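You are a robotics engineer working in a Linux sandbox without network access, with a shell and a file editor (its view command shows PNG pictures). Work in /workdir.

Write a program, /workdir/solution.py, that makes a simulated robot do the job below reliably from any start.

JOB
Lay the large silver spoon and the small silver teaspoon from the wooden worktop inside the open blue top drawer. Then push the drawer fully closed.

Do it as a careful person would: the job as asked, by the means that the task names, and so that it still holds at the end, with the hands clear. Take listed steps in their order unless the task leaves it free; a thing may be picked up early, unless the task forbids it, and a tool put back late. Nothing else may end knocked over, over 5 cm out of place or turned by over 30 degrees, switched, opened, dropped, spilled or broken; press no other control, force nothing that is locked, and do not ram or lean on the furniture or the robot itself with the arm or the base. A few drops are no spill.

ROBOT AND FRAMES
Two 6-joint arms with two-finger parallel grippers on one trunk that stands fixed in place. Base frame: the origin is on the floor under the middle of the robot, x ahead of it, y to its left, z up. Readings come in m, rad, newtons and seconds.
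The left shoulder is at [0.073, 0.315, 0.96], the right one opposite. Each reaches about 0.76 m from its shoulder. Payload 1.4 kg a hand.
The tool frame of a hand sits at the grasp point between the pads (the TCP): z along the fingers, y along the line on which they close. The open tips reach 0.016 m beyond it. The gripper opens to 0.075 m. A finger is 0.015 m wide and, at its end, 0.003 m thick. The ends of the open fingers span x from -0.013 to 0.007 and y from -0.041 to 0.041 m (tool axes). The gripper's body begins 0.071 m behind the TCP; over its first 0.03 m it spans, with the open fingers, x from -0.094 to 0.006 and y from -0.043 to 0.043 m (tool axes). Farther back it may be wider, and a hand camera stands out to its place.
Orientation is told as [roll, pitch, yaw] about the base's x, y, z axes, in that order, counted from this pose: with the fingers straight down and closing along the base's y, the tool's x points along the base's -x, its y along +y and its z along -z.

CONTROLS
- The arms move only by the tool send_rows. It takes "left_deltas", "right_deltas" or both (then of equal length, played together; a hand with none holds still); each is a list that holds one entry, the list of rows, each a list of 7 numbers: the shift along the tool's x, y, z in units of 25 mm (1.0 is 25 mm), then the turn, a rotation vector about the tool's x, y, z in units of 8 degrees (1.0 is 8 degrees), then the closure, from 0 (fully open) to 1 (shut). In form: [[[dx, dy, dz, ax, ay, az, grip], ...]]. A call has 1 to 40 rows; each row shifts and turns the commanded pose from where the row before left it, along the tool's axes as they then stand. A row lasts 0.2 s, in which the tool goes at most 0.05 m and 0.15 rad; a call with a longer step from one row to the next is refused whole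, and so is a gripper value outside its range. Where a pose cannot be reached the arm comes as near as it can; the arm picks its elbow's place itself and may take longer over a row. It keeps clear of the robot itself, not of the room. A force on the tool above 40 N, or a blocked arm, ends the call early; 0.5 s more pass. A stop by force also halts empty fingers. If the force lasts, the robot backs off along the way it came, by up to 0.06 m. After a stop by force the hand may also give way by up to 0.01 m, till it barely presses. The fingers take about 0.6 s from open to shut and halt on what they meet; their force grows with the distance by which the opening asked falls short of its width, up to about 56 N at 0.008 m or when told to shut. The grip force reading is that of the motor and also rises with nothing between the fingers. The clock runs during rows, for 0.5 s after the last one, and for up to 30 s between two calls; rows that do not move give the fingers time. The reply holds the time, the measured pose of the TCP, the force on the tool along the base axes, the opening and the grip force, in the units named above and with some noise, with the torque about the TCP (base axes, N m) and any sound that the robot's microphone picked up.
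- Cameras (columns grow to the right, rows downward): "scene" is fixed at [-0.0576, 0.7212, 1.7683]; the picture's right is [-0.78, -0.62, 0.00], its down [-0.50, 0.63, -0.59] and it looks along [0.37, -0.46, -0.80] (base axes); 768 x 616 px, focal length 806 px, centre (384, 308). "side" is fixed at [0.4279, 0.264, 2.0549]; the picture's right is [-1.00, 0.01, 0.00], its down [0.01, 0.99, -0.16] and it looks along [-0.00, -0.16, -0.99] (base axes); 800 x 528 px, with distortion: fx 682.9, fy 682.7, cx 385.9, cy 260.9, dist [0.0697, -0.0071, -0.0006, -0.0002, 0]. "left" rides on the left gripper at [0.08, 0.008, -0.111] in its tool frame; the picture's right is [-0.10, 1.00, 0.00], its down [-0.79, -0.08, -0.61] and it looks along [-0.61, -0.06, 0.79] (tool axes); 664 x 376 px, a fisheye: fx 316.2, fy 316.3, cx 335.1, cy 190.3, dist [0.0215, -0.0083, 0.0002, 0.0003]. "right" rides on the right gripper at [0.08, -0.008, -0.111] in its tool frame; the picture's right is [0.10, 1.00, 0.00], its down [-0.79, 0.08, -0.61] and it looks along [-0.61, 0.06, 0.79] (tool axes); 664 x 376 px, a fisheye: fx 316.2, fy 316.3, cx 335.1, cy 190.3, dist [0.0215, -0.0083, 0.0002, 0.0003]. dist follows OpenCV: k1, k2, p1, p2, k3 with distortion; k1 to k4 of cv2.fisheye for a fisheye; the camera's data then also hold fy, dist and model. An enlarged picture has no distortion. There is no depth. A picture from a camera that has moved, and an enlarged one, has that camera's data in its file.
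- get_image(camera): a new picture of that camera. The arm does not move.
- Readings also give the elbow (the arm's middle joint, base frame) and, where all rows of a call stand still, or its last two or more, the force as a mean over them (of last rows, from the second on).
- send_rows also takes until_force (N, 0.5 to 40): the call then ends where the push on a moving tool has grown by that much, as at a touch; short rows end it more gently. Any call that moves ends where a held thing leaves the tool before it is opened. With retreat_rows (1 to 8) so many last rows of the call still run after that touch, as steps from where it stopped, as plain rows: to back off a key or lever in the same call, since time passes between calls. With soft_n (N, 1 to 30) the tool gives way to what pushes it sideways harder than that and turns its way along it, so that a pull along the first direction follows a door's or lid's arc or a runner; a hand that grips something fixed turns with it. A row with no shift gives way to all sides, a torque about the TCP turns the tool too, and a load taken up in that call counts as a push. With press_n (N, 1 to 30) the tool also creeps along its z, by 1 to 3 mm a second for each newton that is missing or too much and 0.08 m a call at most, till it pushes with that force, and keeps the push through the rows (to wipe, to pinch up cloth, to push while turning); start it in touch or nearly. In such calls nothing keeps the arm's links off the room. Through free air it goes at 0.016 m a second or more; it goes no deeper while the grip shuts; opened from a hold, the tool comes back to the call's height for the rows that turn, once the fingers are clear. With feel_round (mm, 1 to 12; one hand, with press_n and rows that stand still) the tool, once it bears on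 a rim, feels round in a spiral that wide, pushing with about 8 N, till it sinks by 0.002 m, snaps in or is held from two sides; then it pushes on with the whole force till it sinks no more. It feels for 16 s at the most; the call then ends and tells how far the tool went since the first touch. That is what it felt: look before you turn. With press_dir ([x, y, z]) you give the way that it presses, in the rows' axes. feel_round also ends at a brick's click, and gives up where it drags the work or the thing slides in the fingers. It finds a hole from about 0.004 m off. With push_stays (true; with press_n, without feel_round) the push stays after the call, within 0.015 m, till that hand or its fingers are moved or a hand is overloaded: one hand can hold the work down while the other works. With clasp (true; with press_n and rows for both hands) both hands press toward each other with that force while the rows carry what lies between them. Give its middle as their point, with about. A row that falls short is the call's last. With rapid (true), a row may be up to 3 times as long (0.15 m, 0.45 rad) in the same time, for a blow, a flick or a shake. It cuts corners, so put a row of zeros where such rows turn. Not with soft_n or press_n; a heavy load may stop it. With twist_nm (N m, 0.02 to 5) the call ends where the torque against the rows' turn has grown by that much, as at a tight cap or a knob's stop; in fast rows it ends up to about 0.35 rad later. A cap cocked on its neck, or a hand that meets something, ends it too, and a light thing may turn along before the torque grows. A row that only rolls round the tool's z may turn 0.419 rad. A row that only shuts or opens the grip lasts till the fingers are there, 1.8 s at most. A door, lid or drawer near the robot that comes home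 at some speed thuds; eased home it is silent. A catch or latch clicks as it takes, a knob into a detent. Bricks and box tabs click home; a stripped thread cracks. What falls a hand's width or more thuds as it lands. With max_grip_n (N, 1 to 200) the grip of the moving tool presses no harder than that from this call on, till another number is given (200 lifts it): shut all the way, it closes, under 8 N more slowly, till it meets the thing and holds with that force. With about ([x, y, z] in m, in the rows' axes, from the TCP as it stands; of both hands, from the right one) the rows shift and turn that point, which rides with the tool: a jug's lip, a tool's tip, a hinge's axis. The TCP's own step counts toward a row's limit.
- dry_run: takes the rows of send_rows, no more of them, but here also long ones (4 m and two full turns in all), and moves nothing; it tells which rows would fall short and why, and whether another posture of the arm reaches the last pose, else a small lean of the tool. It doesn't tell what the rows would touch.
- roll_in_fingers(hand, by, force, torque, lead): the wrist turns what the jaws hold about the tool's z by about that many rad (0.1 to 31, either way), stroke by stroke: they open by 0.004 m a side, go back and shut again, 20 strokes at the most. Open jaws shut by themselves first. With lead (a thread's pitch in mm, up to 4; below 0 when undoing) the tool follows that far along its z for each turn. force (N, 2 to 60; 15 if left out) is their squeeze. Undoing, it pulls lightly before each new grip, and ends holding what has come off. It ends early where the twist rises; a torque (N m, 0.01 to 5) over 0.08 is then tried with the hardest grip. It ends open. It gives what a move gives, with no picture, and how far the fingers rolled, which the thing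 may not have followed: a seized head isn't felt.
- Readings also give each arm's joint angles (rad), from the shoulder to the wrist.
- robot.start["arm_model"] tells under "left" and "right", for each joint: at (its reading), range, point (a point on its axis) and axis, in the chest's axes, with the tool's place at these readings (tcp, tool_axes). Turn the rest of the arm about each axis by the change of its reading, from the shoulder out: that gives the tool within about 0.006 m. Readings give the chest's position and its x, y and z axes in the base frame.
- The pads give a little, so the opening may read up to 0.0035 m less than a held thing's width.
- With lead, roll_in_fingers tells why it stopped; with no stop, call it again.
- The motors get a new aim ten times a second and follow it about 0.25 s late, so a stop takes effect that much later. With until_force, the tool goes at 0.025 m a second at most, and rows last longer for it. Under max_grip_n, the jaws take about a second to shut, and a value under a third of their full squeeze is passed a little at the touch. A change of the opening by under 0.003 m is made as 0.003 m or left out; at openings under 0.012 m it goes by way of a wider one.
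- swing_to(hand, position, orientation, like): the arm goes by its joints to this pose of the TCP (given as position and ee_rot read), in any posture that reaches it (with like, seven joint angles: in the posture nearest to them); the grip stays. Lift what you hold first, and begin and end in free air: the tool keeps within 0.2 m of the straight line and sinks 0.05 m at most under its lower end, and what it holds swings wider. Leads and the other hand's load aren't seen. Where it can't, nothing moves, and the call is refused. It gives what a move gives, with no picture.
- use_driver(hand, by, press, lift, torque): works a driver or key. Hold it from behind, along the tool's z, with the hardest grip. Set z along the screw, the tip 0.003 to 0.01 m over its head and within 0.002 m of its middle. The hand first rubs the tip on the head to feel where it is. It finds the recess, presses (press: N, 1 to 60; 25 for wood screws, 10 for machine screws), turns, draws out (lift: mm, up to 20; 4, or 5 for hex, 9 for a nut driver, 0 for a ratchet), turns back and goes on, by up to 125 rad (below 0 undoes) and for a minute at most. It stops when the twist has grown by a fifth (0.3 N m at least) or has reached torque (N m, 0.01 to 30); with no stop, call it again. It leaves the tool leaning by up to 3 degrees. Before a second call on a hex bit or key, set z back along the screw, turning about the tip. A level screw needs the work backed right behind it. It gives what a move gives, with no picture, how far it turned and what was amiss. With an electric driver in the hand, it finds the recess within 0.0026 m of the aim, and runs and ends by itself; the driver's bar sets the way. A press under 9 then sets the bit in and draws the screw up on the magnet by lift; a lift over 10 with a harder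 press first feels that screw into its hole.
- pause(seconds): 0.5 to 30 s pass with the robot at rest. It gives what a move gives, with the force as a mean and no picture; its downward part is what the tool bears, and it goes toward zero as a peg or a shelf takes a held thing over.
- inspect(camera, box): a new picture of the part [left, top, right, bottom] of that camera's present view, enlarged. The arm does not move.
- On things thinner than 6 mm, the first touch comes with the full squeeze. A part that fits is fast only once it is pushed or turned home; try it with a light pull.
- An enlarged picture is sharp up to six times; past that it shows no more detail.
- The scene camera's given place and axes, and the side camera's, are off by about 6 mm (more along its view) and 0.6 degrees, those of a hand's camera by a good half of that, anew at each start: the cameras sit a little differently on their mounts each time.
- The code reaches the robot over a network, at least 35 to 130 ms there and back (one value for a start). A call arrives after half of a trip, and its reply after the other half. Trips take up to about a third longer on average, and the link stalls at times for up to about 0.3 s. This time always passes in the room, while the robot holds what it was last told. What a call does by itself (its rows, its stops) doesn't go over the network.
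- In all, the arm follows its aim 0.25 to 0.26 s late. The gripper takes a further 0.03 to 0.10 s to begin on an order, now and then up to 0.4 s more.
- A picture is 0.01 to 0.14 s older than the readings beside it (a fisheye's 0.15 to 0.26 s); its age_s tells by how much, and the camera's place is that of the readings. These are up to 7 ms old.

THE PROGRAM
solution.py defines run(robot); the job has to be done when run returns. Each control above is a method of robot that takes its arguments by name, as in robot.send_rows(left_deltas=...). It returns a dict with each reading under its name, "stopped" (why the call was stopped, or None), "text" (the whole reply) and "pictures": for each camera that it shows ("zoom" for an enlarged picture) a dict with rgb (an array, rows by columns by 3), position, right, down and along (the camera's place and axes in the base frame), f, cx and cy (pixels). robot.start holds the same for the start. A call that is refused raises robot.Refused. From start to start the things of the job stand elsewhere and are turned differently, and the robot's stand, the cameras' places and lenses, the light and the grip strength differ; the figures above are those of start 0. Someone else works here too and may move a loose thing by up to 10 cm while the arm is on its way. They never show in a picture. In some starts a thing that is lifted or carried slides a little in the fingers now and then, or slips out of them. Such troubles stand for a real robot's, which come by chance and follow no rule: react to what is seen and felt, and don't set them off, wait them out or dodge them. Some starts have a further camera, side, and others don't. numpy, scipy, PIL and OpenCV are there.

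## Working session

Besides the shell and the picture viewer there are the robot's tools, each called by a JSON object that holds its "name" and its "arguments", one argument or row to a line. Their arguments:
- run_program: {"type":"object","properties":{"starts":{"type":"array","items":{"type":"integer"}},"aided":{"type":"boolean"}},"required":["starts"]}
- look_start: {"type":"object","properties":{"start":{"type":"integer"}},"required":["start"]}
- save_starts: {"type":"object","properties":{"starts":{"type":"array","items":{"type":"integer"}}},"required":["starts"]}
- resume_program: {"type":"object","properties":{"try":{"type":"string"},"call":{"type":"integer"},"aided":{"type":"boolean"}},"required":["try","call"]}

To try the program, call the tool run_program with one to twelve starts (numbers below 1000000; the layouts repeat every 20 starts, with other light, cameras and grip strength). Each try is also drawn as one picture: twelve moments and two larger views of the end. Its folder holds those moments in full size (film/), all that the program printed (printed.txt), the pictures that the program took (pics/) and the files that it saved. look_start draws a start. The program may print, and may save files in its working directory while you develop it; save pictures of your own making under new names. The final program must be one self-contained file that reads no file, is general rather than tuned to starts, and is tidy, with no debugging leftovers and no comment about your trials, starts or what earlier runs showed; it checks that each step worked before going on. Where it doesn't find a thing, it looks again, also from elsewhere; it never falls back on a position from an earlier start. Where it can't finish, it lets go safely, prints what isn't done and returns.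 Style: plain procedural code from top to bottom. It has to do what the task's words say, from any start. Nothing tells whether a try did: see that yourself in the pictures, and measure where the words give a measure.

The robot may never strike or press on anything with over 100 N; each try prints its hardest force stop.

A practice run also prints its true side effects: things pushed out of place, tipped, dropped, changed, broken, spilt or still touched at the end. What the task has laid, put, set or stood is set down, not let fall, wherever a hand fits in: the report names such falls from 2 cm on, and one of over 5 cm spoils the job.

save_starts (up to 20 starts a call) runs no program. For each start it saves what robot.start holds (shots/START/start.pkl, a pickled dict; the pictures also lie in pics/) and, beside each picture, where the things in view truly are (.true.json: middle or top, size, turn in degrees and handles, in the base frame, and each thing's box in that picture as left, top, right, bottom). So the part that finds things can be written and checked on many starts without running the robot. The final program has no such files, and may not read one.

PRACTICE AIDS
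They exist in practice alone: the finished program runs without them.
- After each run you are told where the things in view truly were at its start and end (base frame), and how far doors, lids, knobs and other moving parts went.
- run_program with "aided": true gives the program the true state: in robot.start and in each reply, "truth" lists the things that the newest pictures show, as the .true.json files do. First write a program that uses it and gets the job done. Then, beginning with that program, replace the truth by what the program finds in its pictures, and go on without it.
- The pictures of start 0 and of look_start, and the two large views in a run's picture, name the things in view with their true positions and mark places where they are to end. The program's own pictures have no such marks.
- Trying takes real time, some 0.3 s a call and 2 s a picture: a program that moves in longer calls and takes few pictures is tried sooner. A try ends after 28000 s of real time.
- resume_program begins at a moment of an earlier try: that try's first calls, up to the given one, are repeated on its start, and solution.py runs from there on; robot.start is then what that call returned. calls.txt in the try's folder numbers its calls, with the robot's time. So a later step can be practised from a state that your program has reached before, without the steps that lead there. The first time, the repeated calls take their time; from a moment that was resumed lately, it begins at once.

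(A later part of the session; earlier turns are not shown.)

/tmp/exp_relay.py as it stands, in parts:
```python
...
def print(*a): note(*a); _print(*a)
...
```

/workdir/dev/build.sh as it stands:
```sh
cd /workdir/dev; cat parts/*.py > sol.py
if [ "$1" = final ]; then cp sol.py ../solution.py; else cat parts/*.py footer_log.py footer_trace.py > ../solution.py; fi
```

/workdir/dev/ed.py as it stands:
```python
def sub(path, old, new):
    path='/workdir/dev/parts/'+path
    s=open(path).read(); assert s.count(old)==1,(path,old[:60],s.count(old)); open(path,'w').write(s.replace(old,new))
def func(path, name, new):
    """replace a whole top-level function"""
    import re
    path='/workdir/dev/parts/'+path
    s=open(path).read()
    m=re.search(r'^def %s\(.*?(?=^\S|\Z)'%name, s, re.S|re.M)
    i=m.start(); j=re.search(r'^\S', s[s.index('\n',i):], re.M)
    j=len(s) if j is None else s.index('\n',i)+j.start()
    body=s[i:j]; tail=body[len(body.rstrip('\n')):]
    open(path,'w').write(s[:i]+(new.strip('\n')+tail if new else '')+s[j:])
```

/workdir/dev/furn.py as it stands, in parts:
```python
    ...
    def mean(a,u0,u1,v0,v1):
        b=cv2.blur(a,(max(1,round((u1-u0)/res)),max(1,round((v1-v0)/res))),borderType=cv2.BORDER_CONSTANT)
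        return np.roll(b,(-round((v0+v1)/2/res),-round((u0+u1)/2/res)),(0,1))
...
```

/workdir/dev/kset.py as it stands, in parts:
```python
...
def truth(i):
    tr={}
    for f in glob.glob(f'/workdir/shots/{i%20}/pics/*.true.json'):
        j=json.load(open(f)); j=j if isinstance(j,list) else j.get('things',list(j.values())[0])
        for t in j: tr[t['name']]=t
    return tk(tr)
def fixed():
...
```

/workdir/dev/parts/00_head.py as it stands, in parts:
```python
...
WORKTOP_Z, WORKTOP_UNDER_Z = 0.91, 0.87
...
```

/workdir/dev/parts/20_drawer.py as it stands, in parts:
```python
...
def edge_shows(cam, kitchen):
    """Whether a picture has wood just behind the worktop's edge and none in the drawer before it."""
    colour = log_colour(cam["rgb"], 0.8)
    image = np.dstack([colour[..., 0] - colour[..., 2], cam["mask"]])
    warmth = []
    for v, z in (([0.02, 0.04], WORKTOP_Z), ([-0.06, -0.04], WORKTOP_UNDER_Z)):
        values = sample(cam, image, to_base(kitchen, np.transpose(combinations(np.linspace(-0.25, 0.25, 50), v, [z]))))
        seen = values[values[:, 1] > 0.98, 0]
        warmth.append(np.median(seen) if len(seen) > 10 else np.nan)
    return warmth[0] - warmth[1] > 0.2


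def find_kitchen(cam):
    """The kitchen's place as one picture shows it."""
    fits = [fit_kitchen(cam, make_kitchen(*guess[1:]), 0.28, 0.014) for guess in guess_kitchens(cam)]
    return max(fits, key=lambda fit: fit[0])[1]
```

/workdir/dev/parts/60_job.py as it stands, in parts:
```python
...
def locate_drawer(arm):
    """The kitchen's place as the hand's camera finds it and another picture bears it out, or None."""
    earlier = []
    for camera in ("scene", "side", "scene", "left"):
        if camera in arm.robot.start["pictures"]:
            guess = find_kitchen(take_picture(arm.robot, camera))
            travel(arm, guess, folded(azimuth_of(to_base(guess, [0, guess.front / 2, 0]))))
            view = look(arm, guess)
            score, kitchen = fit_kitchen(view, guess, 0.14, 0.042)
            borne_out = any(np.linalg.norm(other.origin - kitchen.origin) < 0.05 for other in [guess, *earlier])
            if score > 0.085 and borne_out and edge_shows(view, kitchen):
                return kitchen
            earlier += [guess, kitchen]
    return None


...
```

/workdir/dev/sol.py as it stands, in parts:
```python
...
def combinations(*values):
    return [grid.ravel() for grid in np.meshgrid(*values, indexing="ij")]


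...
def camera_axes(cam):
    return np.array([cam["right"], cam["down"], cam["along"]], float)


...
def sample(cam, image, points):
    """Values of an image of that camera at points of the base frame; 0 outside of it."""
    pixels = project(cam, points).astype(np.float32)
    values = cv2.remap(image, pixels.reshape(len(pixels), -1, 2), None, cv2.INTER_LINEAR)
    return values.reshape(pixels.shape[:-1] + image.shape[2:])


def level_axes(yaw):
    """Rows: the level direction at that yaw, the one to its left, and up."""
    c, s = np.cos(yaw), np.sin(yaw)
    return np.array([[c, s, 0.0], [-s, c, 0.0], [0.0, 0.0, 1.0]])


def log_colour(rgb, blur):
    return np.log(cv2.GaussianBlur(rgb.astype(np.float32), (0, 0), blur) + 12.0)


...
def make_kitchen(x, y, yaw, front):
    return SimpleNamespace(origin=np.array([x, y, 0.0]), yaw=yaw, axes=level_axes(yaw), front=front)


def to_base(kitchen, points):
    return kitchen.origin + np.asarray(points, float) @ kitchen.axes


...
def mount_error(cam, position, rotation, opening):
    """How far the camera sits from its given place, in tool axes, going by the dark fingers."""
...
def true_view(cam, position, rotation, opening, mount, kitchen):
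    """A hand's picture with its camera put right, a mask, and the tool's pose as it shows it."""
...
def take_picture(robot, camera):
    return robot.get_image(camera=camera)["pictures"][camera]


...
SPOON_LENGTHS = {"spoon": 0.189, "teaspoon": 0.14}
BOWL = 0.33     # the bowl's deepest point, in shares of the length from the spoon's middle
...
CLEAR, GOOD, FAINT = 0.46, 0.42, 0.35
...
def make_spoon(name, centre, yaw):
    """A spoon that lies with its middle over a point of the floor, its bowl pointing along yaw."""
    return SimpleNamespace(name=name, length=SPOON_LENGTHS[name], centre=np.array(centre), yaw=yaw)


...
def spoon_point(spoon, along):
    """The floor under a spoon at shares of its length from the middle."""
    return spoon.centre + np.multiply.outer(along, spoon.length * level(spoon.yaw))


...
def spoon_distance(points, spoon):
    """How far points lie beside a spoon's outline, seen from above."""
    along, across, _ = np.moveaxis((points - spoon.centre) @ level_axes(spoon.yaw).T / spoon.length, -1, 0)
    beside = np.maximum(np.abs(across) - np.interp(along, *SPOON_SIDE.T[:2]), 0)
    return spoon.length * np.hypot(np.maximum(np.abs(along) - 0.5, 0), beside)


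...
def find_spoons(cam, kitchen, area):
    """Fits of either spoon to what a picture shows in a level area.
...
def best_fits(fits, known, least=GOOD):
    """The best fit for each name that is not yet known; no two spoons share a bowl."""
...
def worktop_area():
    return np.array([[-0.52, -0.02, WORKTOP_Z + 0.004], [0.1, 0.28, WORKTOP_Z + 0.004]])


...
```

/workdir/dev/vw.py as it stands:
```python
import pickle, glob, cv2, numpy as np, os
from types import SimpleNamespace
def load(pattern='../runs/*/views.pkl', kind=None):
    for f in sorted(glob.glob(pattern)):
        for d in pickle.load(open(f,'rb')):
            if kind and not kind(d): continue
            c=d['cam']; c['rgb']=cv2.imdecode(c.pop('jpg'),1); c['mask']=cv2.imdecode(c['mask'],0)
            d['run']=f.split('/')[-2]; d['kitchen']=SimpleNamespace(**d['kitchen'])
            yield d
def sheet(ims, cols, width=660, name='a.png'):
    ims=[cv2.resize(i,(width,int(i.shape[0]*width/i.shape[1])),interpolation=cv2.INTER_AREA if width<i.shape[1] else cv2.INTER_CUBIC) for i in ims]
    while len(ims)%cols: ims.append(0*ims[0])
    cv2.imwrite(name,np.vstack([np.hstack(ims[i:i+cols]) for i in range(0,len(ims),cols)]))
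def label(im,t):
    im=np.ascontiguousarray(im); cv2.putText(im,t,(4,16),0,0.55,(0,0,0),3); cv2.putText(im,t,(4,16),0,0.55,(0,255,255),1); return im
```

View /workdir/dev/a.png

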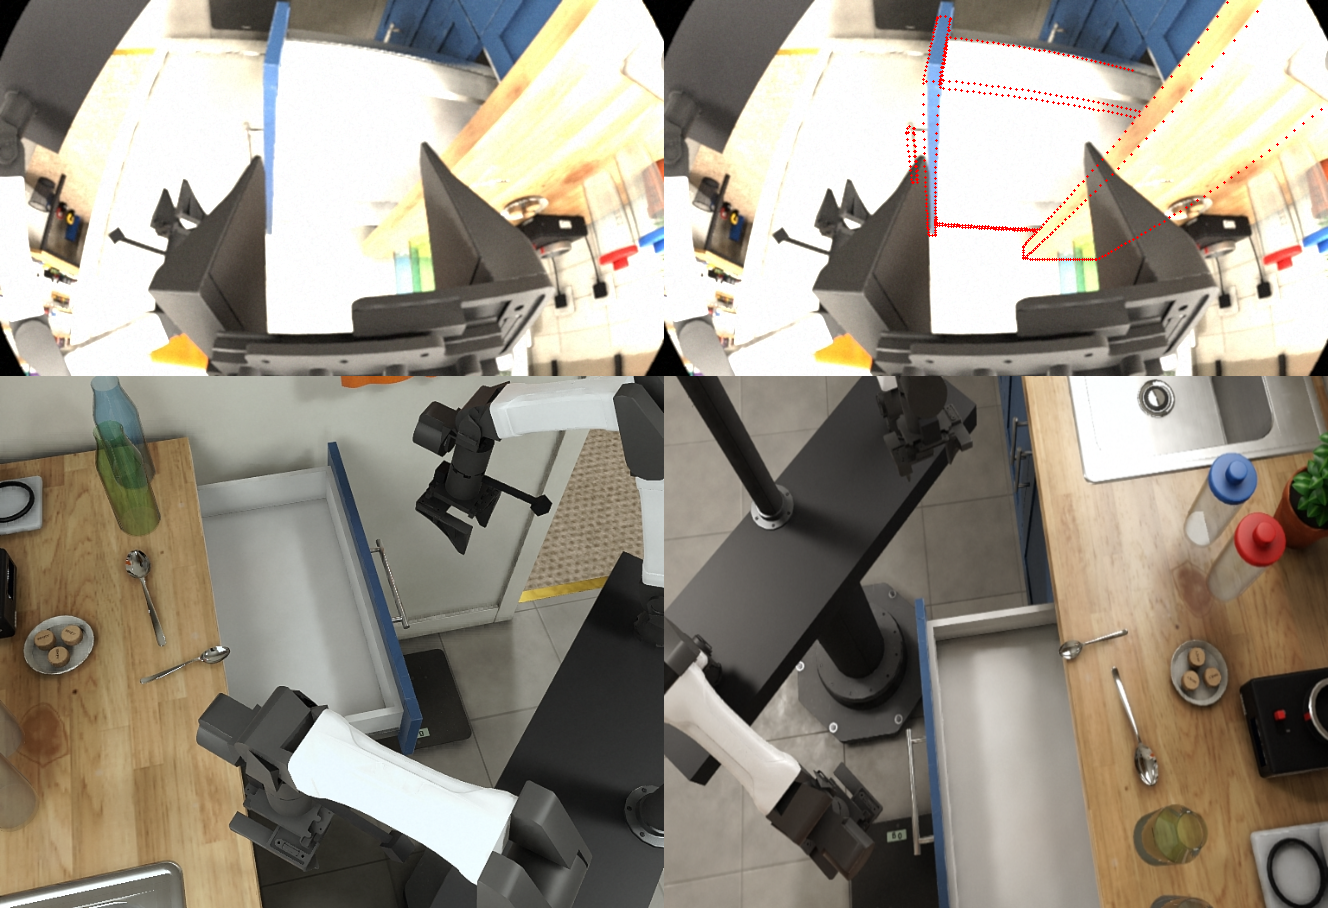

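```bash
cd /workdir && python3 - <<'E'
import glob,cv2,numpy as np,os
R=[]
for d in sorted(glob.glob('runs/0*_start*')):
    f=d+'/pics/005_left.png'
    if not os.path.exists(f) or d<'runs/012': continue
    fs=sorted(glob.glob(d+'/pics/*_left.png'))
    s=lambda f:(cv2.imread(f)[:,:,2]>=250).mean()
    R.append((s(f),d[5:],s(fs[0]),[round(s(x),2) for x in fs[2:9]],cv2.imread(f).mean()))
R.sort(reverse=True)
print(len(R))
for r in R[:14]: print('%.2f %s first %.2f next %s mean %.0f'%(r[0],r[1],r[2],[float(x) for x in r[3]],r[4]))
print(np.percentile([r[4] for r in R],[0,5,25,50,75,95,100]))
for r in sorted(R,key=lambda r:r[4])[:5]: print(r[1],r[4])
S=[]
for f in glob.glob('shots/*/pics/000_left.png'):
    im=cv2.imread(f); S.append((round(float((im[:,:,2]>=250).mean()),2),f.split('/')[1],int(im.mean())))
print(sorted(S,reverse=True)[:15])
E
```

```text
86
0.55 024_start317 first 0.24 next [0.51, 0.54, 0.55, 0.55] mean 186
0.06 024_start315 first 0.05 next [0.0, 0.01, 0.0, 0.01, 0.01, 0.0, 0.05] mean 131
0.05 022_start283 first 0.01 next [0.0, 0.01, 0.01, 0.01, 0.01, 0.01, 0.0] mean 127
0.05 023_start305 first 0.06 next [0.0, 0.01, 0.01, 0.0, 0.0, 0.0, 0.0] mean 116
0.05 020_start233 first 0.04 next [0.01, 0.03, 0.1, 0.01, 0.01, 0.0, 0.02] mean 122
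0.05 021_start255 first 0.02 next [0.0, 0.0, 0.0, 0.0, 0.0, 0.0, 0.01] mean 124
0.05 021_start233 first 0.04 next [0.01, 0.03, 0.1, 0.01, 0.01, 0.0, 0.0] mean 122
0.05 024_start313 first 0.05 next [0.0, 0.0, 0.0, 0.02, 0.0, 0.02, 0.01] mean 146
0.05 018_start233 first 0.04 next [0.0, 0.01, 0.0, 0.01, 0.02, 0.0, 0.0] mean 125
0.04 021_start271 first 0.05 next [0.0, 0.01, 0.0, 0.0, 0.0, 0.0, 0.0] mean 122
0.04 021_start269 first 0.00 next [0.0, 0.02, 0.0, 0.0, 0.0, 0.0, 0.0] mean 105
0.03 018_start238 first 0.06 next [0.02, 0.0, 0.0, 0.0, 0.0, 0.0, 0.0] mean 122
0.03 014_start212 first 0.03 next [0.0, 0.01, 0.0, 0.01, 0.0, 0.0, 0.0] mean 110
0.03 015_start206 first 0.00 next [0.0, 0.0, 0.0, 0.0, 0.0, 0.0, 0.0] mean 133
[ 85.2027565   92.30484838  98.01920915 106.19454213 117.14990647
 130.70631095 186.02578532]
024_start311 85.20275650474237
020_start243 86.5424891053576
023_start308 88.38883993420491
018_start234 89.36907737332308
022_start282 92.29421542553192
[(0.1, '61', 120), (0.07, '60', 96), (0.07, '40', 80), (0.07, '18', 106), (0.06, '66', 120), (0.06, '46', 119), (0.06, '1', 88), (0.05, '67', 100), (0.05, '44', 80), (0.05, '32', 92), (0.04, '45', 97), (0.02, '77', 78), (0.02, '74', 106), (0.02, '62', 131), (0.02, '56', 77)]
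```

```bash
cd /workdir/dev && cat > t_edge.py <<'E'
from kset import *
np.set_printoptions(precision=2,suppress=True,linewidth=200)
def load(d,n):
    c={k:(np.array(v) if isinstance(v,list) and k!='dist' else v) for k,v in json.load(open(d+n+'.json')).items()}; c['rgb']=cv2.imread(d+n+'.png')[:,:,::-1].copy(); return c
def tool_of(c):
    A=np.array([[-0.10,1.0,0],[-0.79,-0.08,-0.61],[-0.61,-0.06,0.79]]); R=camera_axes(c).T@A; u,_,vt=np.linalg.svd(R); R=u@vt
    return c['position']-R@[0.08,0.008,-0.111],R
def bands(cam,kitchen):
    colour = log_colour(cam["rgb"], 0.8)
    image = np.dstack([colour[..., 0] - colour[..., 2], cam["mask"], cam['rgb'][...,0].astype(np.float32)])
    w=[]
    for v, z in (([0.02, 0.04], WORKTOP_Z), ([-0.06, -0.04], WORKTOP_UNDER_Z)):
        values = sample(cam, image, to_base(kitchen, np.transpose(combinations(np.linspace(-0.25, 0.25, 50), v, [z]))))
        seen = values[values[:, 1] > 0.98]
        w.append(np.median(seen,0) if len(seen) > 10 else np.full(3,np.nan))
    return [w[0][0],w[1][0],w[0][2]]
if __name__=='__main__':
    R=[]
    for d in sorted(glob.glob('/workdir/runs/02[234]_start*')):
        d+='/pics/'
        if not os.path.exists(d+'005_left.png'): continue
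        i=int(d.split('start')[1][:3]); T=truth(i); c=load(d,'005_left'); hand=(*tool_of(c),0.075)
        view=true_view(c,*hand,mount_error(c,*hand),T)
        row=[]
        for g in (1,2.0):
            v={**view,'rgb':np.clip(view['rgb']*g,0,255).astype(np.uint8)}
            for dv in (0,0.1,-0.1):
                b=bands(v,make_kitchen(*to_base(T,[0,dv,0])[:2],T.yaw,T.front-dv)); row+=[b[0]-b[1]]+([b[2]] if dv==0 else [])
        print(i,np.array(row))
E
python3 t_edge.py
```

```text
272 [  0.41 150.26   0.04  -0.04   0.34 255.     0.2   -0.05]
273 [  0.53 104.4   -0.06   0.03   0.57 208.8   -0.06   0.04]
274 [  0.46 141.1   -0.     0.05   0.47 255.     0.11   0.  ]
275 [  0.42 168.59   0.08   0.02   0.21 255.    -0.06   0.15]
276 [  0.53 125.61  -0.03  -0.     0.64 251.23  -0.02  -0.02]
277 [  0.48 141.06   0.02  -0.     0.57 255.     0.13   0.02]
278 [  0.3  148.62  -0.02   0.11   0.15 255.    -0.12   0.2 ]
279 [  0.48 207.32   0.02  -0.02   0.11 255.     0.14   0.  ]
280 [  0.46 120.05  -0.06   0.01   0.5  240.1   -0.01   0.07]
281 [  0.42 174.19  -0.04   0.04   0.18 255.    -0.13   0.1 ]
282 [  0.54 115.64   0.01  -0.01   0.65 231.28   0.03   0.01]
283 [  0.44 186.62  -0.02   0.     0.2  255.     0.1    0.  ]
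300 [  0.51 121.17  -0.04   0.04   0.6  242.33  -0.02   0.1 ]
301 [  0.42 155.87  -0.04   0.04   0.24 255.    -0.14   0.18]
302 [  0.47 142.27   0.08   0.03   0.41 255.     0.24   0.06]
303 [  0.46 163.22   0.07   0.06   0.3  255.     0.24   0.25]
304 [  0.5  122.59  -0.06   0.06   0.56 245.19  -0.02   0.11]
305 [  0.54 191.1    0.07  -0.01   0.38 255.     0.31   0.07]
306 [  0.44 161.53   0.04   0.07   0.24 255.     0.16   0.19]
307 [  0.34 170.47  -0.03   0.07   0.06 255.    -0.09   0.15]
308 [  0.41 121.17   0.05   0.09   0.41 242.27   0.08   0.26]
309 [  0.43 162.67   0.04   0.03   0.19 255.     0.05   0.06]
310 [  0.4  167.57  -0.02   0.05   0.17 255.    -0.02   0.18]
311 [  0.47 150.26   0.01   0.     0.38 255.     0.06  -0.04]
312 [  0.46 131.19   0.09   0.03   0.39 255.     0.26   0.02]
313 [  0.34 214.65  -0.04   0.05   0.   255.    -0.03   0.01]
315 [  0.38 197.58   0.01   0.04   0.13 255.    -0.01   0.  ]
316 [  0.54 138.28  -0.03  -0.01   0.58 255.     0.     0.  ]
317 [  0.12 254.37  -0.01   0.02   0.   255.     0.     0.  ]
318 [  0.33 169.85  -0.02   0.06   0.02 255.    -0.14   0.11]
319 [  0.52 141.3   -0.02   0.     0.49 255.     0.13   0.1 ]
```

```bash
cd /workdir/dev && python3 - <<'E'
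from ed import *
sub('20_drawer.py', """    image = np.dstack([colour[..., 0] - colour[..., 2], cam["mask"]])
""", """    image = np.dstack([colour[..., 0] - colour[..., 2], cam.get("mask", np.ones_like(colour[..., 0]))])
""")
sub('60_job.py', """            guess = find_kitchen(take_picture(arm.robot, camera))
""", """            cam = take_picture(arm.robot, camera)
            guess = find_kitchen(cam)
""")
sub('60_job.py', """borne_out and edge_shows(view, kitchen):""", """borne_out and (edge_shows(view, kitchen) or edge_shows(cam, kitchen)):""")
E
sh build.sh
cat > t_edge2.py <<'E'
from t_edge import *
R=[]
for name,cam,T in fixed():
    cam={**cam,'mask':np.ones(cam['rgb'].shape[:2],np.float32)}
    row=[]
    for du,dv in ((0,0),(0.03,0.012),(-0.03,-0.012),(0,0.08),(0,0.12),(0,-0.08),(0,-0.12)):
        b=bands(cam,make_kitchen(*to_base(T,[du,dv,0])[:2],T.yaw,T.front-dv)); row.append(b[0]-b[1])
    R.append(row)
R=np.array(R); print(len(R)); print((R>0.2).mean(0)); print(np.nanpercentile(R,[0,5,50,95,100],axis=0))
E
python3 t_edge2.py
```

```text
225
[0.96 0.97 0.92 0.05 0.02 0.08 0.03]
[[-0.08 -0.1  -0.   -0.23 -0.3  -0.04 -0.11]
 [ 0.28  0.25  0.09 -0.08 -0.06 -0.01 -0.07]
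 [ 0.49  0.5   0.48  0.02  0.02  0.02  0.  ]
 [ 0.58  0.58  0.57  0.19  0.09  0.37  0.08]
 [ 0.62  0.62  0.61  0.49  0.41  0.54  0.49]]
```

{"name": "run_program", "arguments": {
  "starts": [317],
  "aided": true
}}

```text
start 317: the program ran to its end; ended at 357 s after 139 calls; force stops 0; side effects: none; picture: runs/025_start317/film.png
truly, at the start (base frame, m): spoon middle [0.764, 0.124, 0.919], turned -36.0 degrees; top shake counter drawer inside top [0.71, 0.027, 0.76], turned -45.0 degrees; teaspoon middle [0.636, 0.189, 0.917], turned -126.0 degrees; top shake counter drawer middle [0.663, -0.02, 0.778], slid to 0.32 (shut 0.0, open 0.475); gym towel middle [0.614, -0.465, 1.132], its own corners [[0.709, -0.363, 1.019], [0.515, -0.546, 1.032], [0.526, -0.564, 1.026], [0.716, -0.38, 1.037]], 12% lying open; shaker cup middle [0.693, 0.481, 0.985], turned 135.0 degrees
truly, at the end (base frame, m): spoon middle [0.865, 0.155, 0.768], turned -32.0 degrees; teaspoon middle [0.592, 0.196, 0.917], turned -68.0 degrees; top shake counter drawer middle [0.89, 0.206, 0.778], slid to -0.0 (shut 0.0, open 0.475); gym towel middle [0.614, -0.465, 1.132], its own corners [[0.709, -0.363, 1.019], [0.515, -0.546, 1.032], [0.526, -0.564, 1.026], [0.716, -0.38, 1.037]], 12% lying open
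truly, parts that move: top shake counter drawer slides from 0 (shut) to 475 (open) mm: 320 at the start, 0 to 320.1 on the way, -0 at the end; shake mixer power switch slides from 0 (shut) to 16 (open) mm: 0 at the start, 0 to 0 on the way, 0 at the end; second shake counter drawer slides from 0 (shut) to 475 (open) mm: 0 at the start, 0 to 0 on the way, 0 at the end; shake mixer cup holder turns from 0 (shut) to 360 (open) degrees: -0 at the start, -0 to -0 on the way, -0 at the end
Not done: the teaspoon fell into the drawer and could not be taken up again to be set down.
Not sure: the spoon left the fingers at the drawer and was not seen again.
The drawer is shut.
rake grip+ set_+ push+ calls 139 t 356.8
```

```bash
cd /workdir && grep -v "^  #\|   look" runs/025_start317/trace.txt | cut -c1-200; ls runs/025_start317 | tr '\n' ' '; cat dev/mont.py
```

```text
KITCHEN 0.171 [0.7167 0.0355] -44.9 front -0.278 err [-1.  8.] 0.1
KITCHEN 0.050 [ 0.6235 -0.4863] -175.7 front -0.254 err [ 302. -427.] -130.7
KITCHEN 0.168 [0.7494 0.0241] -44.4 front -0.301 err [30. 23.] 0.6
FIND top 
FIND top 
FIND top 
FIND top 
FIND top 
FIND drawer 
FIND drawer 
FIND drawer tea k[ 42 -56 773] y210.2 s0.55(0.49 0.49 0.58) err[-158  202] -68.1
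FIND drawer 
FIND drawer 
PLAN teaspoon cost inf None
FIND top 
FIND top 
FIND top 
FIND top 
FIND top 
PLAN spoon cost 23.5 rake a0.33 l54 pull [-0.12 -0.1 ]
FIND top 
PLAN spoon cost 28.0 rake a-0.38 l42 pull [-0.16 -0.  ]
TRACK hover spo k[-63  71 918] y8.7 s0.45(0.27 0.53 0.49) err[ -5 -10] 0.3 step [ 9.6 -8.1  0.2] tip [-0.44  6.01 34.14]
TRACK hover spo k[-58  74 917] y9.1 s0.48(0.39 0.47 0.52) err[ 0 -8] 0.8 step [ 5.6  2.3 -1. ] tip [-0.42 -4.23 34.68]
EVENT rake_spoon None o0.0000 spo k[-201   82  919] y7 t5 tea k[-235   24  917] y326 t18
FIND top 
FIND top spo k[-210   81  910] y9.2 s0.44(0.68 0.54 0.31) err[-2  3] 0.8
FIND top 
FIND top spo k[-206   80  913] y9.3 s0.49(0.37 0.46 0.55) err[2 2] 0.9
PLAN spoon cost 2.2 grasp a-0.26 t0 l36 room 0.030 to spo k[ -20 -151  760] y10.0
FIND top 
FIND top spo k[-204   77  914] y9.4 s0.50(0.44 0.50 0.51) err[ 3 -2] 1.0
PLAN spoon cost 1.7 grasp a-0.26 t0 l36 room 0.036 to spo k[ -20 -151  760] y20.0
FIND top 
FIND top spo k[-204   76  908] y8.6 s0.46(0.44 0.48 0.43) err[ 3 -3] 0.2
FIND top spo k[-209   80  912] y9.1 s0.49(0.66 0.55 0.38) err[-1  2] 0.7
PLAN spoon cost 1.7 grasp a-0.26 t0 l36 room 0.036 to spo k[ -20 -151  760] y20.0
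FIND top 
FIND top spo k[-204   77  914] y9.3 s0.50(0.42 0.50 0.52) err[ 3 -2] 0.9
PLAN spoon cost 2.2 grasp a-0.26 t0 l36 room 0.030 to spo k[ -20 -161  760] y10.0
FIND top 
FIND top spo k[-209   74  915] y9.0 s0.51(0.46 0.52 0.50) err[-2 -4] 0.7
PLAN spoon cost 1.7 grasp a-0.26 t0 l36 room 0.036 to spo k[ -20 -151  760] y20.0
FIND top 
FIND top spo k[-207   75  914] y8.6 s0.48(0.40 0.50 0.50) err[ 0 -4] 0.3
PLAN spoon cost 2.2 grasp a-0.26 t0 l36 room 0.030 to spo k[ -20 -161  760] y10.0
FIND top spo k[-209   79  915] y9.5 s0.42(0.38 0.38 0.45) err[-2  1] 1.2
PLAN spoon cost 1.5 grasp a-0.26 t0 l34 room 0.033 to spo k[ -20 -161  760] y10.0
TRACK hover spo k[-209   76  914] y7.5 s0.28(0.32 0.44 0.19) err[-2 -2] -0.8 step [-0.  -2.9 -1.3] tip [-0.26  0.88 30.88]
TRACK touch spo k[-212   78  913] y6.9 s0.25(0.28 0.37 0.18) err[-5  0] -1.4 step [-2.6  1.8 -1.2] tip [-0.24 -2.75  6.58]
EVENT grip_spoon True o0.0099 spo k[-204   73  919] y9 t9 tea k[-233   13  917] y336 t18
EVENT set_down True o0.0099 spo k[ -13 -154  769] y12 t10 tea k[-233   13  917] y336 t18
FIND drawer 
FIND top 
FIND top 
FIND top 
FIND top 
FIND top 
FIND drawer 
FIND drawer 
FIND drawer tea k[ 48 -54 771] y210.0 s0.55(0.50 0.46 0.60) err[-210  198] -126.3
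FIND drawer 
FIND drawer tea k[   5 -140  767] y12.1 s0.44(0.53 0.31 0.44) err[ 200 -199] 35.8
Not done: the teaspoon fell into the drawer and could not be taken up again to be set down.
Not sure: the spoon left the fingers at the drawer and was not seen again.
EVENT push_home True o0.0000 spo k[ -9 174 768] y12 t14 tea k[-233   13  917] y336 t18
The drawer is shut.
rake grip+ set_+ push+ calls 139 t 356.8
calls.txt film film.png log.pkl ov_006_find.jpg ov_008_find.jpg ov_010_find.jpg ov_012_find.jpg ov_014_find.jpg ov_016_find.jpg ov_018_find.jpg ov_020_find.jpg ov_022_find.jpg ov_024_find.jpg ov_026_find.jpg ov_028_find.jpg ov_030_find.jpg ov_032_find.jpg ov_034_find.jpg ov_036_find.jpg ov_040_track.jpg ov_042_track.jpg ov_053_find.jpg ov_055_find.jpg ov_057_find.jpg ov_059_find.jpg ov_061_find.jpg ov_063_find.jpg ov_065_find.jpg ov_067_find.jpg ov_069_find.jpg ov_071_find.jpg ov_073_find.jpg ov_075_find.jpg ov_077_find.jpg ov_079_find.jpg ov_081_find.jpg ov_083_find.jpg ov_087_track.jpg ov_093_track.jpg ov_108_find.jpg ov_110_find.jpg ov_112_find.jpg ov_114_find.jpg ov_116_find.jpg ov_118_find.jpg ov_120_find.jpg ov_122_find.jpg ov_124_find.jpg ov_126_find.jpg ov_128_find.jpg pics printed.txt solution.py trace.txt views.pkl import cv2,numpy as np,sys
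def mont(files,out,cols=2,w=664,label=True):
    ims=[]
    for f in files:
        im=cv2.imread(f) if isinstance(f,str) else f
        im=cv2.resize(im,(w,int(round(im.shape[0]*w/im.shape[1]))),interpolation=cv2.INTER_AREA)
        if label and isinstance(f,str): cv2.putText(im,f.split('/')[-1][:-4],(5,18),0,0.55,(0,255,0),1)
        ims.append(im)
    rows=[]
    for k in range(0,len(ims),cols):
        r=ims[k:k+cols]; h=max(i.shape[0] for i in r)
        r=[cv2.copyMakeBorder(i,0,h-i.shape[0],0,0,0) for i in r]+[np.zeros((h,w,3),np.uint8)]*(cols-len(r))
        rows.append(np.hstack(r))
    cv2.imwrite(out,np.vstack(rows))
if __name__=='__main__':
    mont(sys.argv[3:],'/workdir/dev/a.png',int(sys.argv[1]),int(sys.argv[2]))
```

```bash
cd /workdir/runs/025_start317 && python3 ../../dev/mont.py 2 664 ov_006_find.jpg ov_008_find.jpg ov_020_find.jpg ov_040_track.jpg ov_055_find.jpg ov_108_find.jpg
```

```text
(no output)
```

View /workdir/dev/a.png

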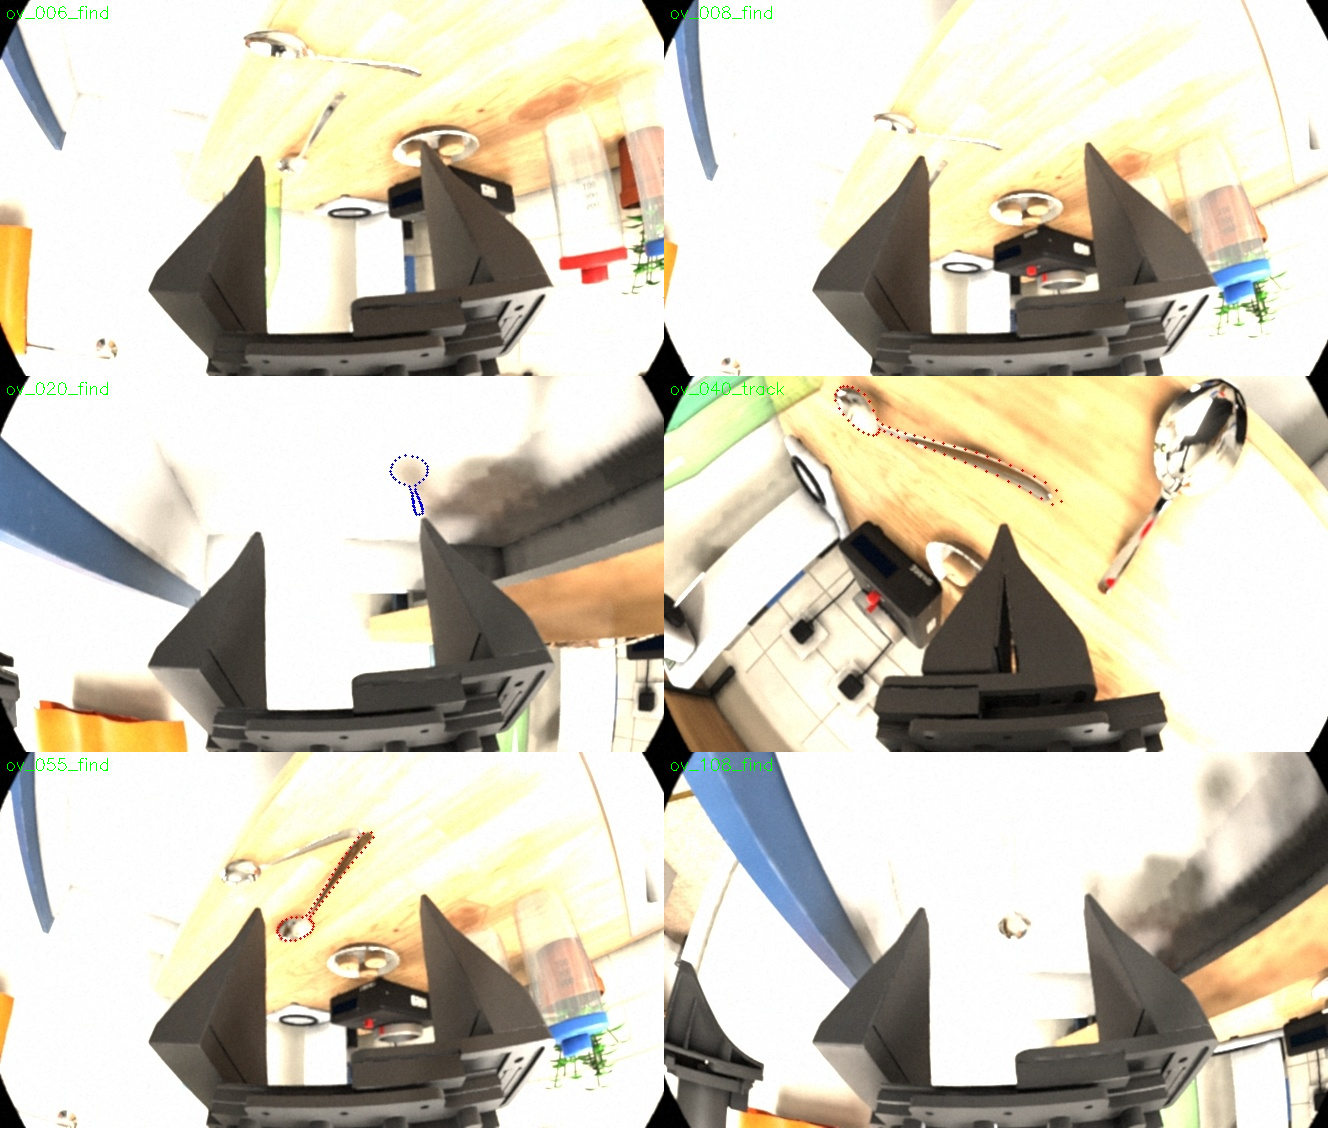

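```bash
cd /workdir && python3 - <<'E'
import glob,cv2,numpy as np,os,collections,json
B=collections.defaultdict(dict); P={}
for f in glob.glob('shots/*/pics/000_left.png')+glob.glob('runs/*/pics/000_left.png'):
    i=int(f.split('/')[1].split('start')[-1]); im=cv2.imread(f)
    if im.shape!=(376,664,3) or 'resume' in f: continue
    B[i%20][i]=(int(np.median(im[290:320,200:250])),int(im.mean()),int(np.percentile(im[:,:,2],90))); P[i%20]=json.load(open(f[:-3]+'json'))['position']
for k in sorted(B): print(k,P[k][:2],' '.join('%d:%d/%d'%(i,v[0],v[1]) for i,v in sorted(B[k].items())))
E
cd runs; python3 ../dev/mont.py 3 440 024_start317/pics/000_left.png 022_start277/pics/000_left.png 021_start257/pics/000_left.png  024_start317/pics/000_right.png 022_start277/pics/000_right.png 021_start257/pics/000_right.png
```

```text
0 [0.1173, 0.5287] 0:13/75 20:19/81 40:19/80 60:25/96 100:28/103 200:15/77 220:25/79 240:16/82 280:24/95 300:19/78
1 [0.1211, 0.5266] 1:21/88 21:18/97 41:14/73 61:26/120 101:21/103 201:17/73 241:21/91 281:19/82 301:19/82
2 [0.1627, 0.4935] 2:22/111 22:17/105 42:22/112 62:29/131 102:21/117 202:20/106 242:24/115 282:19/96 302:24/124
3 [0.2188, 0.2526] 3:19/80 23:32/77 43:23/81 63:8/60 103:13/72 203:13/75 243:12/53 263:11/77 283:20/96 303:11/73
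4 [0.1186, 0.5252] 4:12/67 24:23/95 44:21/80 64:30/96 104:23/92 204:14/65 244:23/91 304:18/74
5 [0.2179, 0.2529] 5:14/73 25:14/86 45:16/97 65:19/85 105:13/78 205:13/71 245:23/110 305:11/95
6 [0.1538, 0.5008] 6:15/97 26:26/113 46:24/119 66:26/120 106:31/132 206:23/117 246:28/115 306:18/96
7 [0.1195, 0.5284] 7:12/65 27:21/99 47:16/69 67:22/100 107:15/88 207:23/87 247:18/84 307:17/78
8 [0.2173, 0.2528] 8:14/85 28:19/95 48:20/92 68:13/77 108:18/100 208:25/87 308:10/72
9 [0.2246, 0.3074] 9:12/67 29:11/67 49:17/82 69:14/69 109:9/68 209:18/95 229:10/70 249:13/75 269:13/72 309:11/74
10 [0.3156, 0.3086] 10:22/101 30:16/100 50:18/92 70:18/87 210:26/123 230:16/83 250:15/103 310:18/102
11 [0.2172, 0.2521] 11:12/84 31:15/88 51:19/77 71:13/73 211:15/75 231:10/67 251:16/84 271:16/97 311:8/69
12 [0.2176, 0.2529] 12:14/74 32:16/92 52:18/76 72:14/63 112:12/69 212:15/83 232:12/69 252:13/65 272:13/69 312:25/74
13 [0.3134, 0.3094] 13:18/93 33:15/93 53:20/100 73:21/87 213:14/89 233:23/120 253:20/120 273:10/90 313:24/133
14 [0.0038, 0.5602] 14:35/117 34:24/93 54:32/115 74:28/106 214:19/84 234:13/69 274:19/81
15 [0.2233, 0.3092] 15:12/70 35:8/56 55:13/80 75:13/77 215:14/70 255:11/80 275:11/63 315:24/95
16 [0.217, 0.2525] 16:10/62 36:17/80 56:12/77 76:17/80 216:16/94 256:9/72 276:11/68 316:14/76
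17 [0.2245, 0.3093] 17:5/54 37:15/77 57:17/82 77:16/78 117:15/79 217:21/79 237:17/86 257:12/64 277:18/85 317:38/140
18 [0.121, 0.5279] 18:18/106 38:21/87 58:11/65 78:13/70 238:18/82 278:18/99 318:21/87
19 [0.218, 0.2522] 19:18/90 39:9/62 59:15/93 79:13/69 219:13/82 239:16/85 259:14/82 279:21/94 319:14/87
```

View /workdir/dev/a.png

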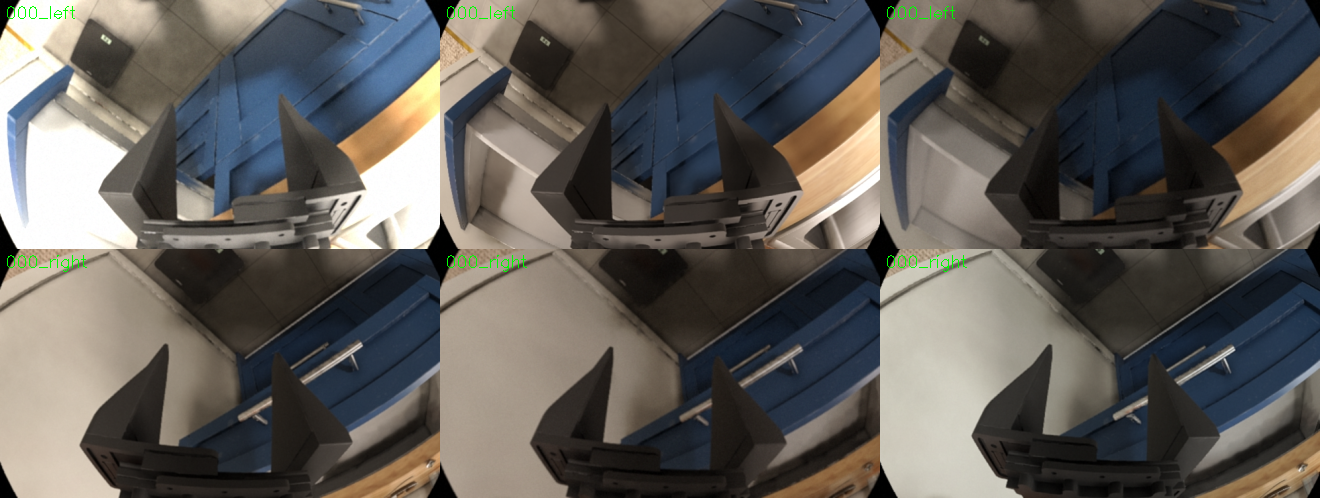

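{"name": "save_starts", "arguments": {
  "starts": [400,401,402,403,404,405,406,407,408,409,410,411,412,413,414,415,416,417,418,419]
}}

```text
shots/400: start.pkl, pics/000_scene.true.json, pics/000_right.true.json, pics/000_left.true.json, pics/000_side.true.json
shots/401: start.pkl, pics/000_scene.true.json, pics/000_right.true.json, pics/000_left.true.json, pics/000_side.true.json
shots/402: start.pkl, pics/000_scene.true.json, pics/000_right.true.json, pics/000_left.true.json, pics/000_side.true.json
shots/403: start.pkl, pics/000_scene.true.json, pics/000_right.true.json, pics/000_left.true.json
shots/404: start.pkl, pics/000_scene.true.json, pics/000_right.true.json, pics/000_left.true.json, pics/000_side.true.json
shots/405: start.pkl, pics/000_scene.true.json, pics/000_right.true.json, pics/000_left.true.json
shots/406: start.pkl, pics/000_scene.true.json, pics/000_right.true.json, pics/000_left.true.json, pics/000_side.true.json
shots/407: start.pkl, pics/000_scene.true.json, pics/000_right.true.json, pics/000_left.true.json, pics/000_side.true.json
shots/408: start.pkl, pics/000_scene.true.json, pics/000_right.true.json, pics/000_left.true.json, pics/000_side.true.json
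shots/409: start.pkl, pics/000_scene.true.json, pics/000_right.true.json, pics/000_left.true.json, pics/000_side.true.json
shots/410: start.pkl, pics/000_scene.true.json, pics/000_right.true.json, pics/000_left.true.json, pics/000_side.true.json
shots/411: start.pkl, pics/000_scene.true.json, pics/000_right.true.json, pics/000_left.true.json, pics/000_side.true.json
shots/412: start.pkl, pics/000_scene.true.json, pics/000_right.true.json, pics/000_left.true.json, pics/000_side.true.json
shots/413: start.pkl, pics/000_scene.true.json, pics/000_right.true.json, pics/000_left.true.json, pics/000_side.true.json
shots/414: start.pkl, pics/000_scene.true.json, pics/000_right.true.json, pics/000_left.true.json, pics/000_side.true.json
shots/415: start.pkl, pics/000_scene.true.json, pics/000_right.true.json, pics/000_left.true.json, pics/000_side.true.json
shots/416: start.pkl, pics/000_scene.true.json, pics/000_right.true.json, pics/000_left.true.json, pics/000_side.true.json
shots/417: start.pkl, pics/000_scene.true.json, pics/000_right.true.json, pics/000_left.true.json, pics/000_side.true.json
shots/418: start.pkl, pics/000_scene.true.json, pics/000_right.true.json, pics/000_left.true.json, pics/000_side.true.json
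shots/419: start.pkl, pics/000_scene.true.json, pics/000_right.true.json, pics/000_left.true.json
```

```bash
cd /workdir && cat > dev/t_expo.py <<'E'
import glob,cv2,numpy as np,os,collections,json
for c in ('left','right','scene','side'):
    B={}
    for f in glob.glob('/workdir/shots/*/pics/000_%s.png'%c)+glob.glob('/workdir/runs/*/pics/000_%s.png'%c):
        i=int(f.split('/')[3].split('start')[-1]); im=cv2.imread(f)
        if i not in B: B[i]=(im.mean(),(im[:,:,2]>=250).mean())
    med={k:np.median([v[0] for i,v in B.items() if i%20==k]) for k in range(20)}
    r=sorted((v[0]/med[i%20],i,v[1]) for i,v in B.items())
    print(c,len(r),'dark',' '.join('%d:%.2f'%(i,x) for x,i,s in r[:4]),'| bright',' '.join('%d:%.2f(%.2f)'%(i,x,s) for x,i,s in r[-6:]))
E
python3 dev/t_expo.py
```

```text
left 192 dark 17:0.68 243:0.71 39:0.73 7:0.75 | bright 209:1.33(0.04) 315:1.35(0.05) 313:1.38(0.05) 400:1.38(0.08) 61:1.40(0.10) 317:1.78(0.24)
right 192 dark 14:0.73 44:0.76 309:0.78 234:0.81 | bright 416:1.28(0.00) 104:1.30(0.01) 67:1.30(0.01) 252:1.32(0.00) 31:1.38(0.13) 50:1.73(0.27)
scene 192 dark 9:0.79 234:0.79 74:0.80 308:0.80 | bright 416:1.26(0.00) 52:1.26(0.01) 36:1.27(0.05) 20:1.29(0.00) 47:1.30(0.24) 100:1.34(0.06)
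side 180 dark 311:0.79 11:0.81 12:0.85 213:0.85 | bright 0:1.24(0.13) 301:1.27(0.04) 72:1.31(0.08) 62:1.35(0.16) 206:1.40(0.09) 28:1.43(0.21)
```

```bash
cd /workdir && ls runs/023_start309/film; python3 -c "
import cv2,glob
for f in sorted(glob.glob('runs/023_start309/film/*'))[-3:]:
    im=cv2.imread(f); print(f, None if im is None else im.shape)"; cat runs/023_start309/pics/000_side.json; echo; cat dev/t_find2.py | head -40
```

```text
00_0s.png
01_16s.png
02_27s.png
03_44s.png
04_61s.png
05_79s.png
06_92s.png
07_117s.png
08_140s.png
09_169s.png
10_192s.png
11_227s.png
runs/023_start309/film/09_169s.png (400, 640, 3)
runs/023_start309/film/10_192s.png (400, 640, 3)
runs/023_start309/film/11_227s.png (400, 640, 3)
{"position": [0.8405, -0.1211, 1.9554], "right": [0.3748, 0.9271, 0.0], "down": [0.8783, -0.355, -0.3203], "along": [-0.297, 0.1201, -0.9473], "f": 708.2, "cx": 385.9, "cy": 260.9, "fy": 708.0, "dist": [0.0697, -0.0071, -0.0006, -0.0002, 0], "model": "radial", "age_s": 0.039}
import os; os.environ['OMP_NUM_THREADS']='1'
import sys,pickle; from sol_lo import *
cv2.setNumThreads(1)
from vw import load
R=[]
for k,d in enumerate(load('../runs/0[12][4580]*/views.pkl',lambda d:d['kind']=='find')):
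    if k%2!=int(sys.argv[1]) or d['run']=='018_start233': continue
    K=d['kitchen']; top=d['area'][0,2]>0.85
    fits=find_spoons(d['cam'],K,worktop_area() if top else drawer_area(K))
    R.append(dict(run=d['run'],n=d['n'],top=top,K=K,fits=fits,truth={n:(np.array(t['centre']),t['yaw']) for n,t in d['truth'].items() if n in SPOON_LENGTHS}))
pickle.dump(R,open('/tmp/find%s.pkl'%sys.argv[1],'wb'))
```

```bash
cd /workdir/dev && cat > t_far.py <<'E'
from kset import *
import sys,time
sol.level_mask=lambda cam,kitchen,height: cam['mask']
def spoons(i):
    tr={}
    for f in glob.glob(f'/workdir/shots/{i%20}/pics/*.true.json'):
        j=json.load(open(f)); j=j if isinstance(j,list) else j.get('things',list(j.values())[0])
        for t in j: tr[t['name']]=t
    return {n:(np.array(tr[n]['centre']),tr[n]['yaw']) for n in SPOON_LENGTHS if n in tr}
R=[]; rng=np.random.default_rng(0)
for k,(name,cam,T) in enumerate(fixed()):
    if k%2!=int(sys.argv[1]): continue
    i=int(re.findall(r'\d+',name)[-1]); c='side' if 'side' in name else 'scene'
    K=find_kitchen(cam) if 0 else make_kitchen(*(T.origin[:2]+rng.normal(0,0.007,2)),T.yaw,T.front)
    cam={**cam,'mask':np.ones(cam['rgb'].shape[:2],np.uint8)}
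    t=time.time(); fits=find_spoons(cam,K,worktop_area())
    R.append(dict(name=name,i=i,c=c,K=K,fits=fits,truth=spoons(i),t=time.time()-t))
pickle.dump(R,open('/tmp/far%s.pkl'%sys.argv[1],'wb'))
E
(python3 t_far.py 0 & python3 t_far.py 1; wait) 2>&1 | tail -5
cat > t_far_s.py <<'E'
from kset import *
np.set_printoptions(precision=2,suppress=True,linewidth=200)
R=sum([pickle.load(open('/tmp/far%d.pkl'%k,'rb')) for k in (0,1)],[])
print(len(R),'time',np.mean([r['t'] for r in R]))
for c in ('scene','side'):
    tr={n:[] for n in SPOON_LENGTHS}; fa=[]; E=[]; wrong=0
    for r in R:
        if r['c']!=c: continue
        TS={n:make_spoon(n,p,np.radians(y)) for n,(p,y) in r['truth'].items()}
        def ok(s): t=TS[s.name]; return np.linalg.norm((s.centre-t.centre)[:2])<0.035 and np.cos(s.yaw-t.yaw)>0.97
        for n in TS:
            g=[s for s in r['fits'] if s.name==n and ok(s)]
            tr[n].append(max([s.score for s in g],default=0))
            if g: s=max(g,key=lambda s:s.score); E.append([*np.abs(level_axes(s.yaw)[:2]@(s.centre-TS[n].centre))*1000,abs((np.degrees(s.yaw-TS[n].yaw)+180)%360-180)])
        f=[s for s in r['fits'] if all(spoon_distance(spoon_point(s,BOWL),t)>0.025 for t in TS.values())]
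        fa.append(max([s.score for s in f],default=0))
        wrong+=any(not ok(s) for s in best_fits(r['fits'],{},CLEAR).values())
    q=[0,5,10,25,50,75,95,99,100]
    print(c,len(fa),'wrong',wrong,q)
    for n in tr: print('  ',n,np.percentile(tr[n],q))
    print('   false',np.percentile(fa,q)); print('   err',np.percentile(E,[50,90,100],axis=0).T.tolist())
E
python3 t_far_s.py
```

```text
263 time 3.247197109483494
scene 170 wrong 15 [0, 5, 10, 25, 50, 75, 95, 99, 100]
   spoon [0.   0.   0.35 0.52 0.61 0.65 0.68 0.69 0.7 ]
   teaspoon [0.   0.   0.   0.5  0.56 0.62 0.68 0.7  0.71]
   false [0.   0.29 0.32 0.36 0.4  0.43 0.5  0.54 0.55]
   err [[6.316192140635506, 16.046392991289206, 29.686211015486503], [5.9120448609652145, 14.601038235977127, 32.077689708152796], [0.44028232477381835, 1.097946129833617, 10.086172316560123]]
side 93 wrong 11 [0, 5, 10, 25, 50, 75, 95, 99, 100]
   spoon [0.   0.   0.   0.   0.54 0.59 0.66 0.68 0.7 ]
   teaspoon [0.   0.   0.   0.   0.46 0.54 0.64 0.67 0.67]
   false [0.19 0.31 0.32 0.36 0.41 0.46 0.52 0.56 0.57]
   err [[3.9503860783229197, 9.621466794100705, 21.923543959877343], [3.7841046301345873, 8.068003911620801, 13.367926162744084], [0.37691812008472425, 0.9368964743161597, 3.030214207497437]]
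```

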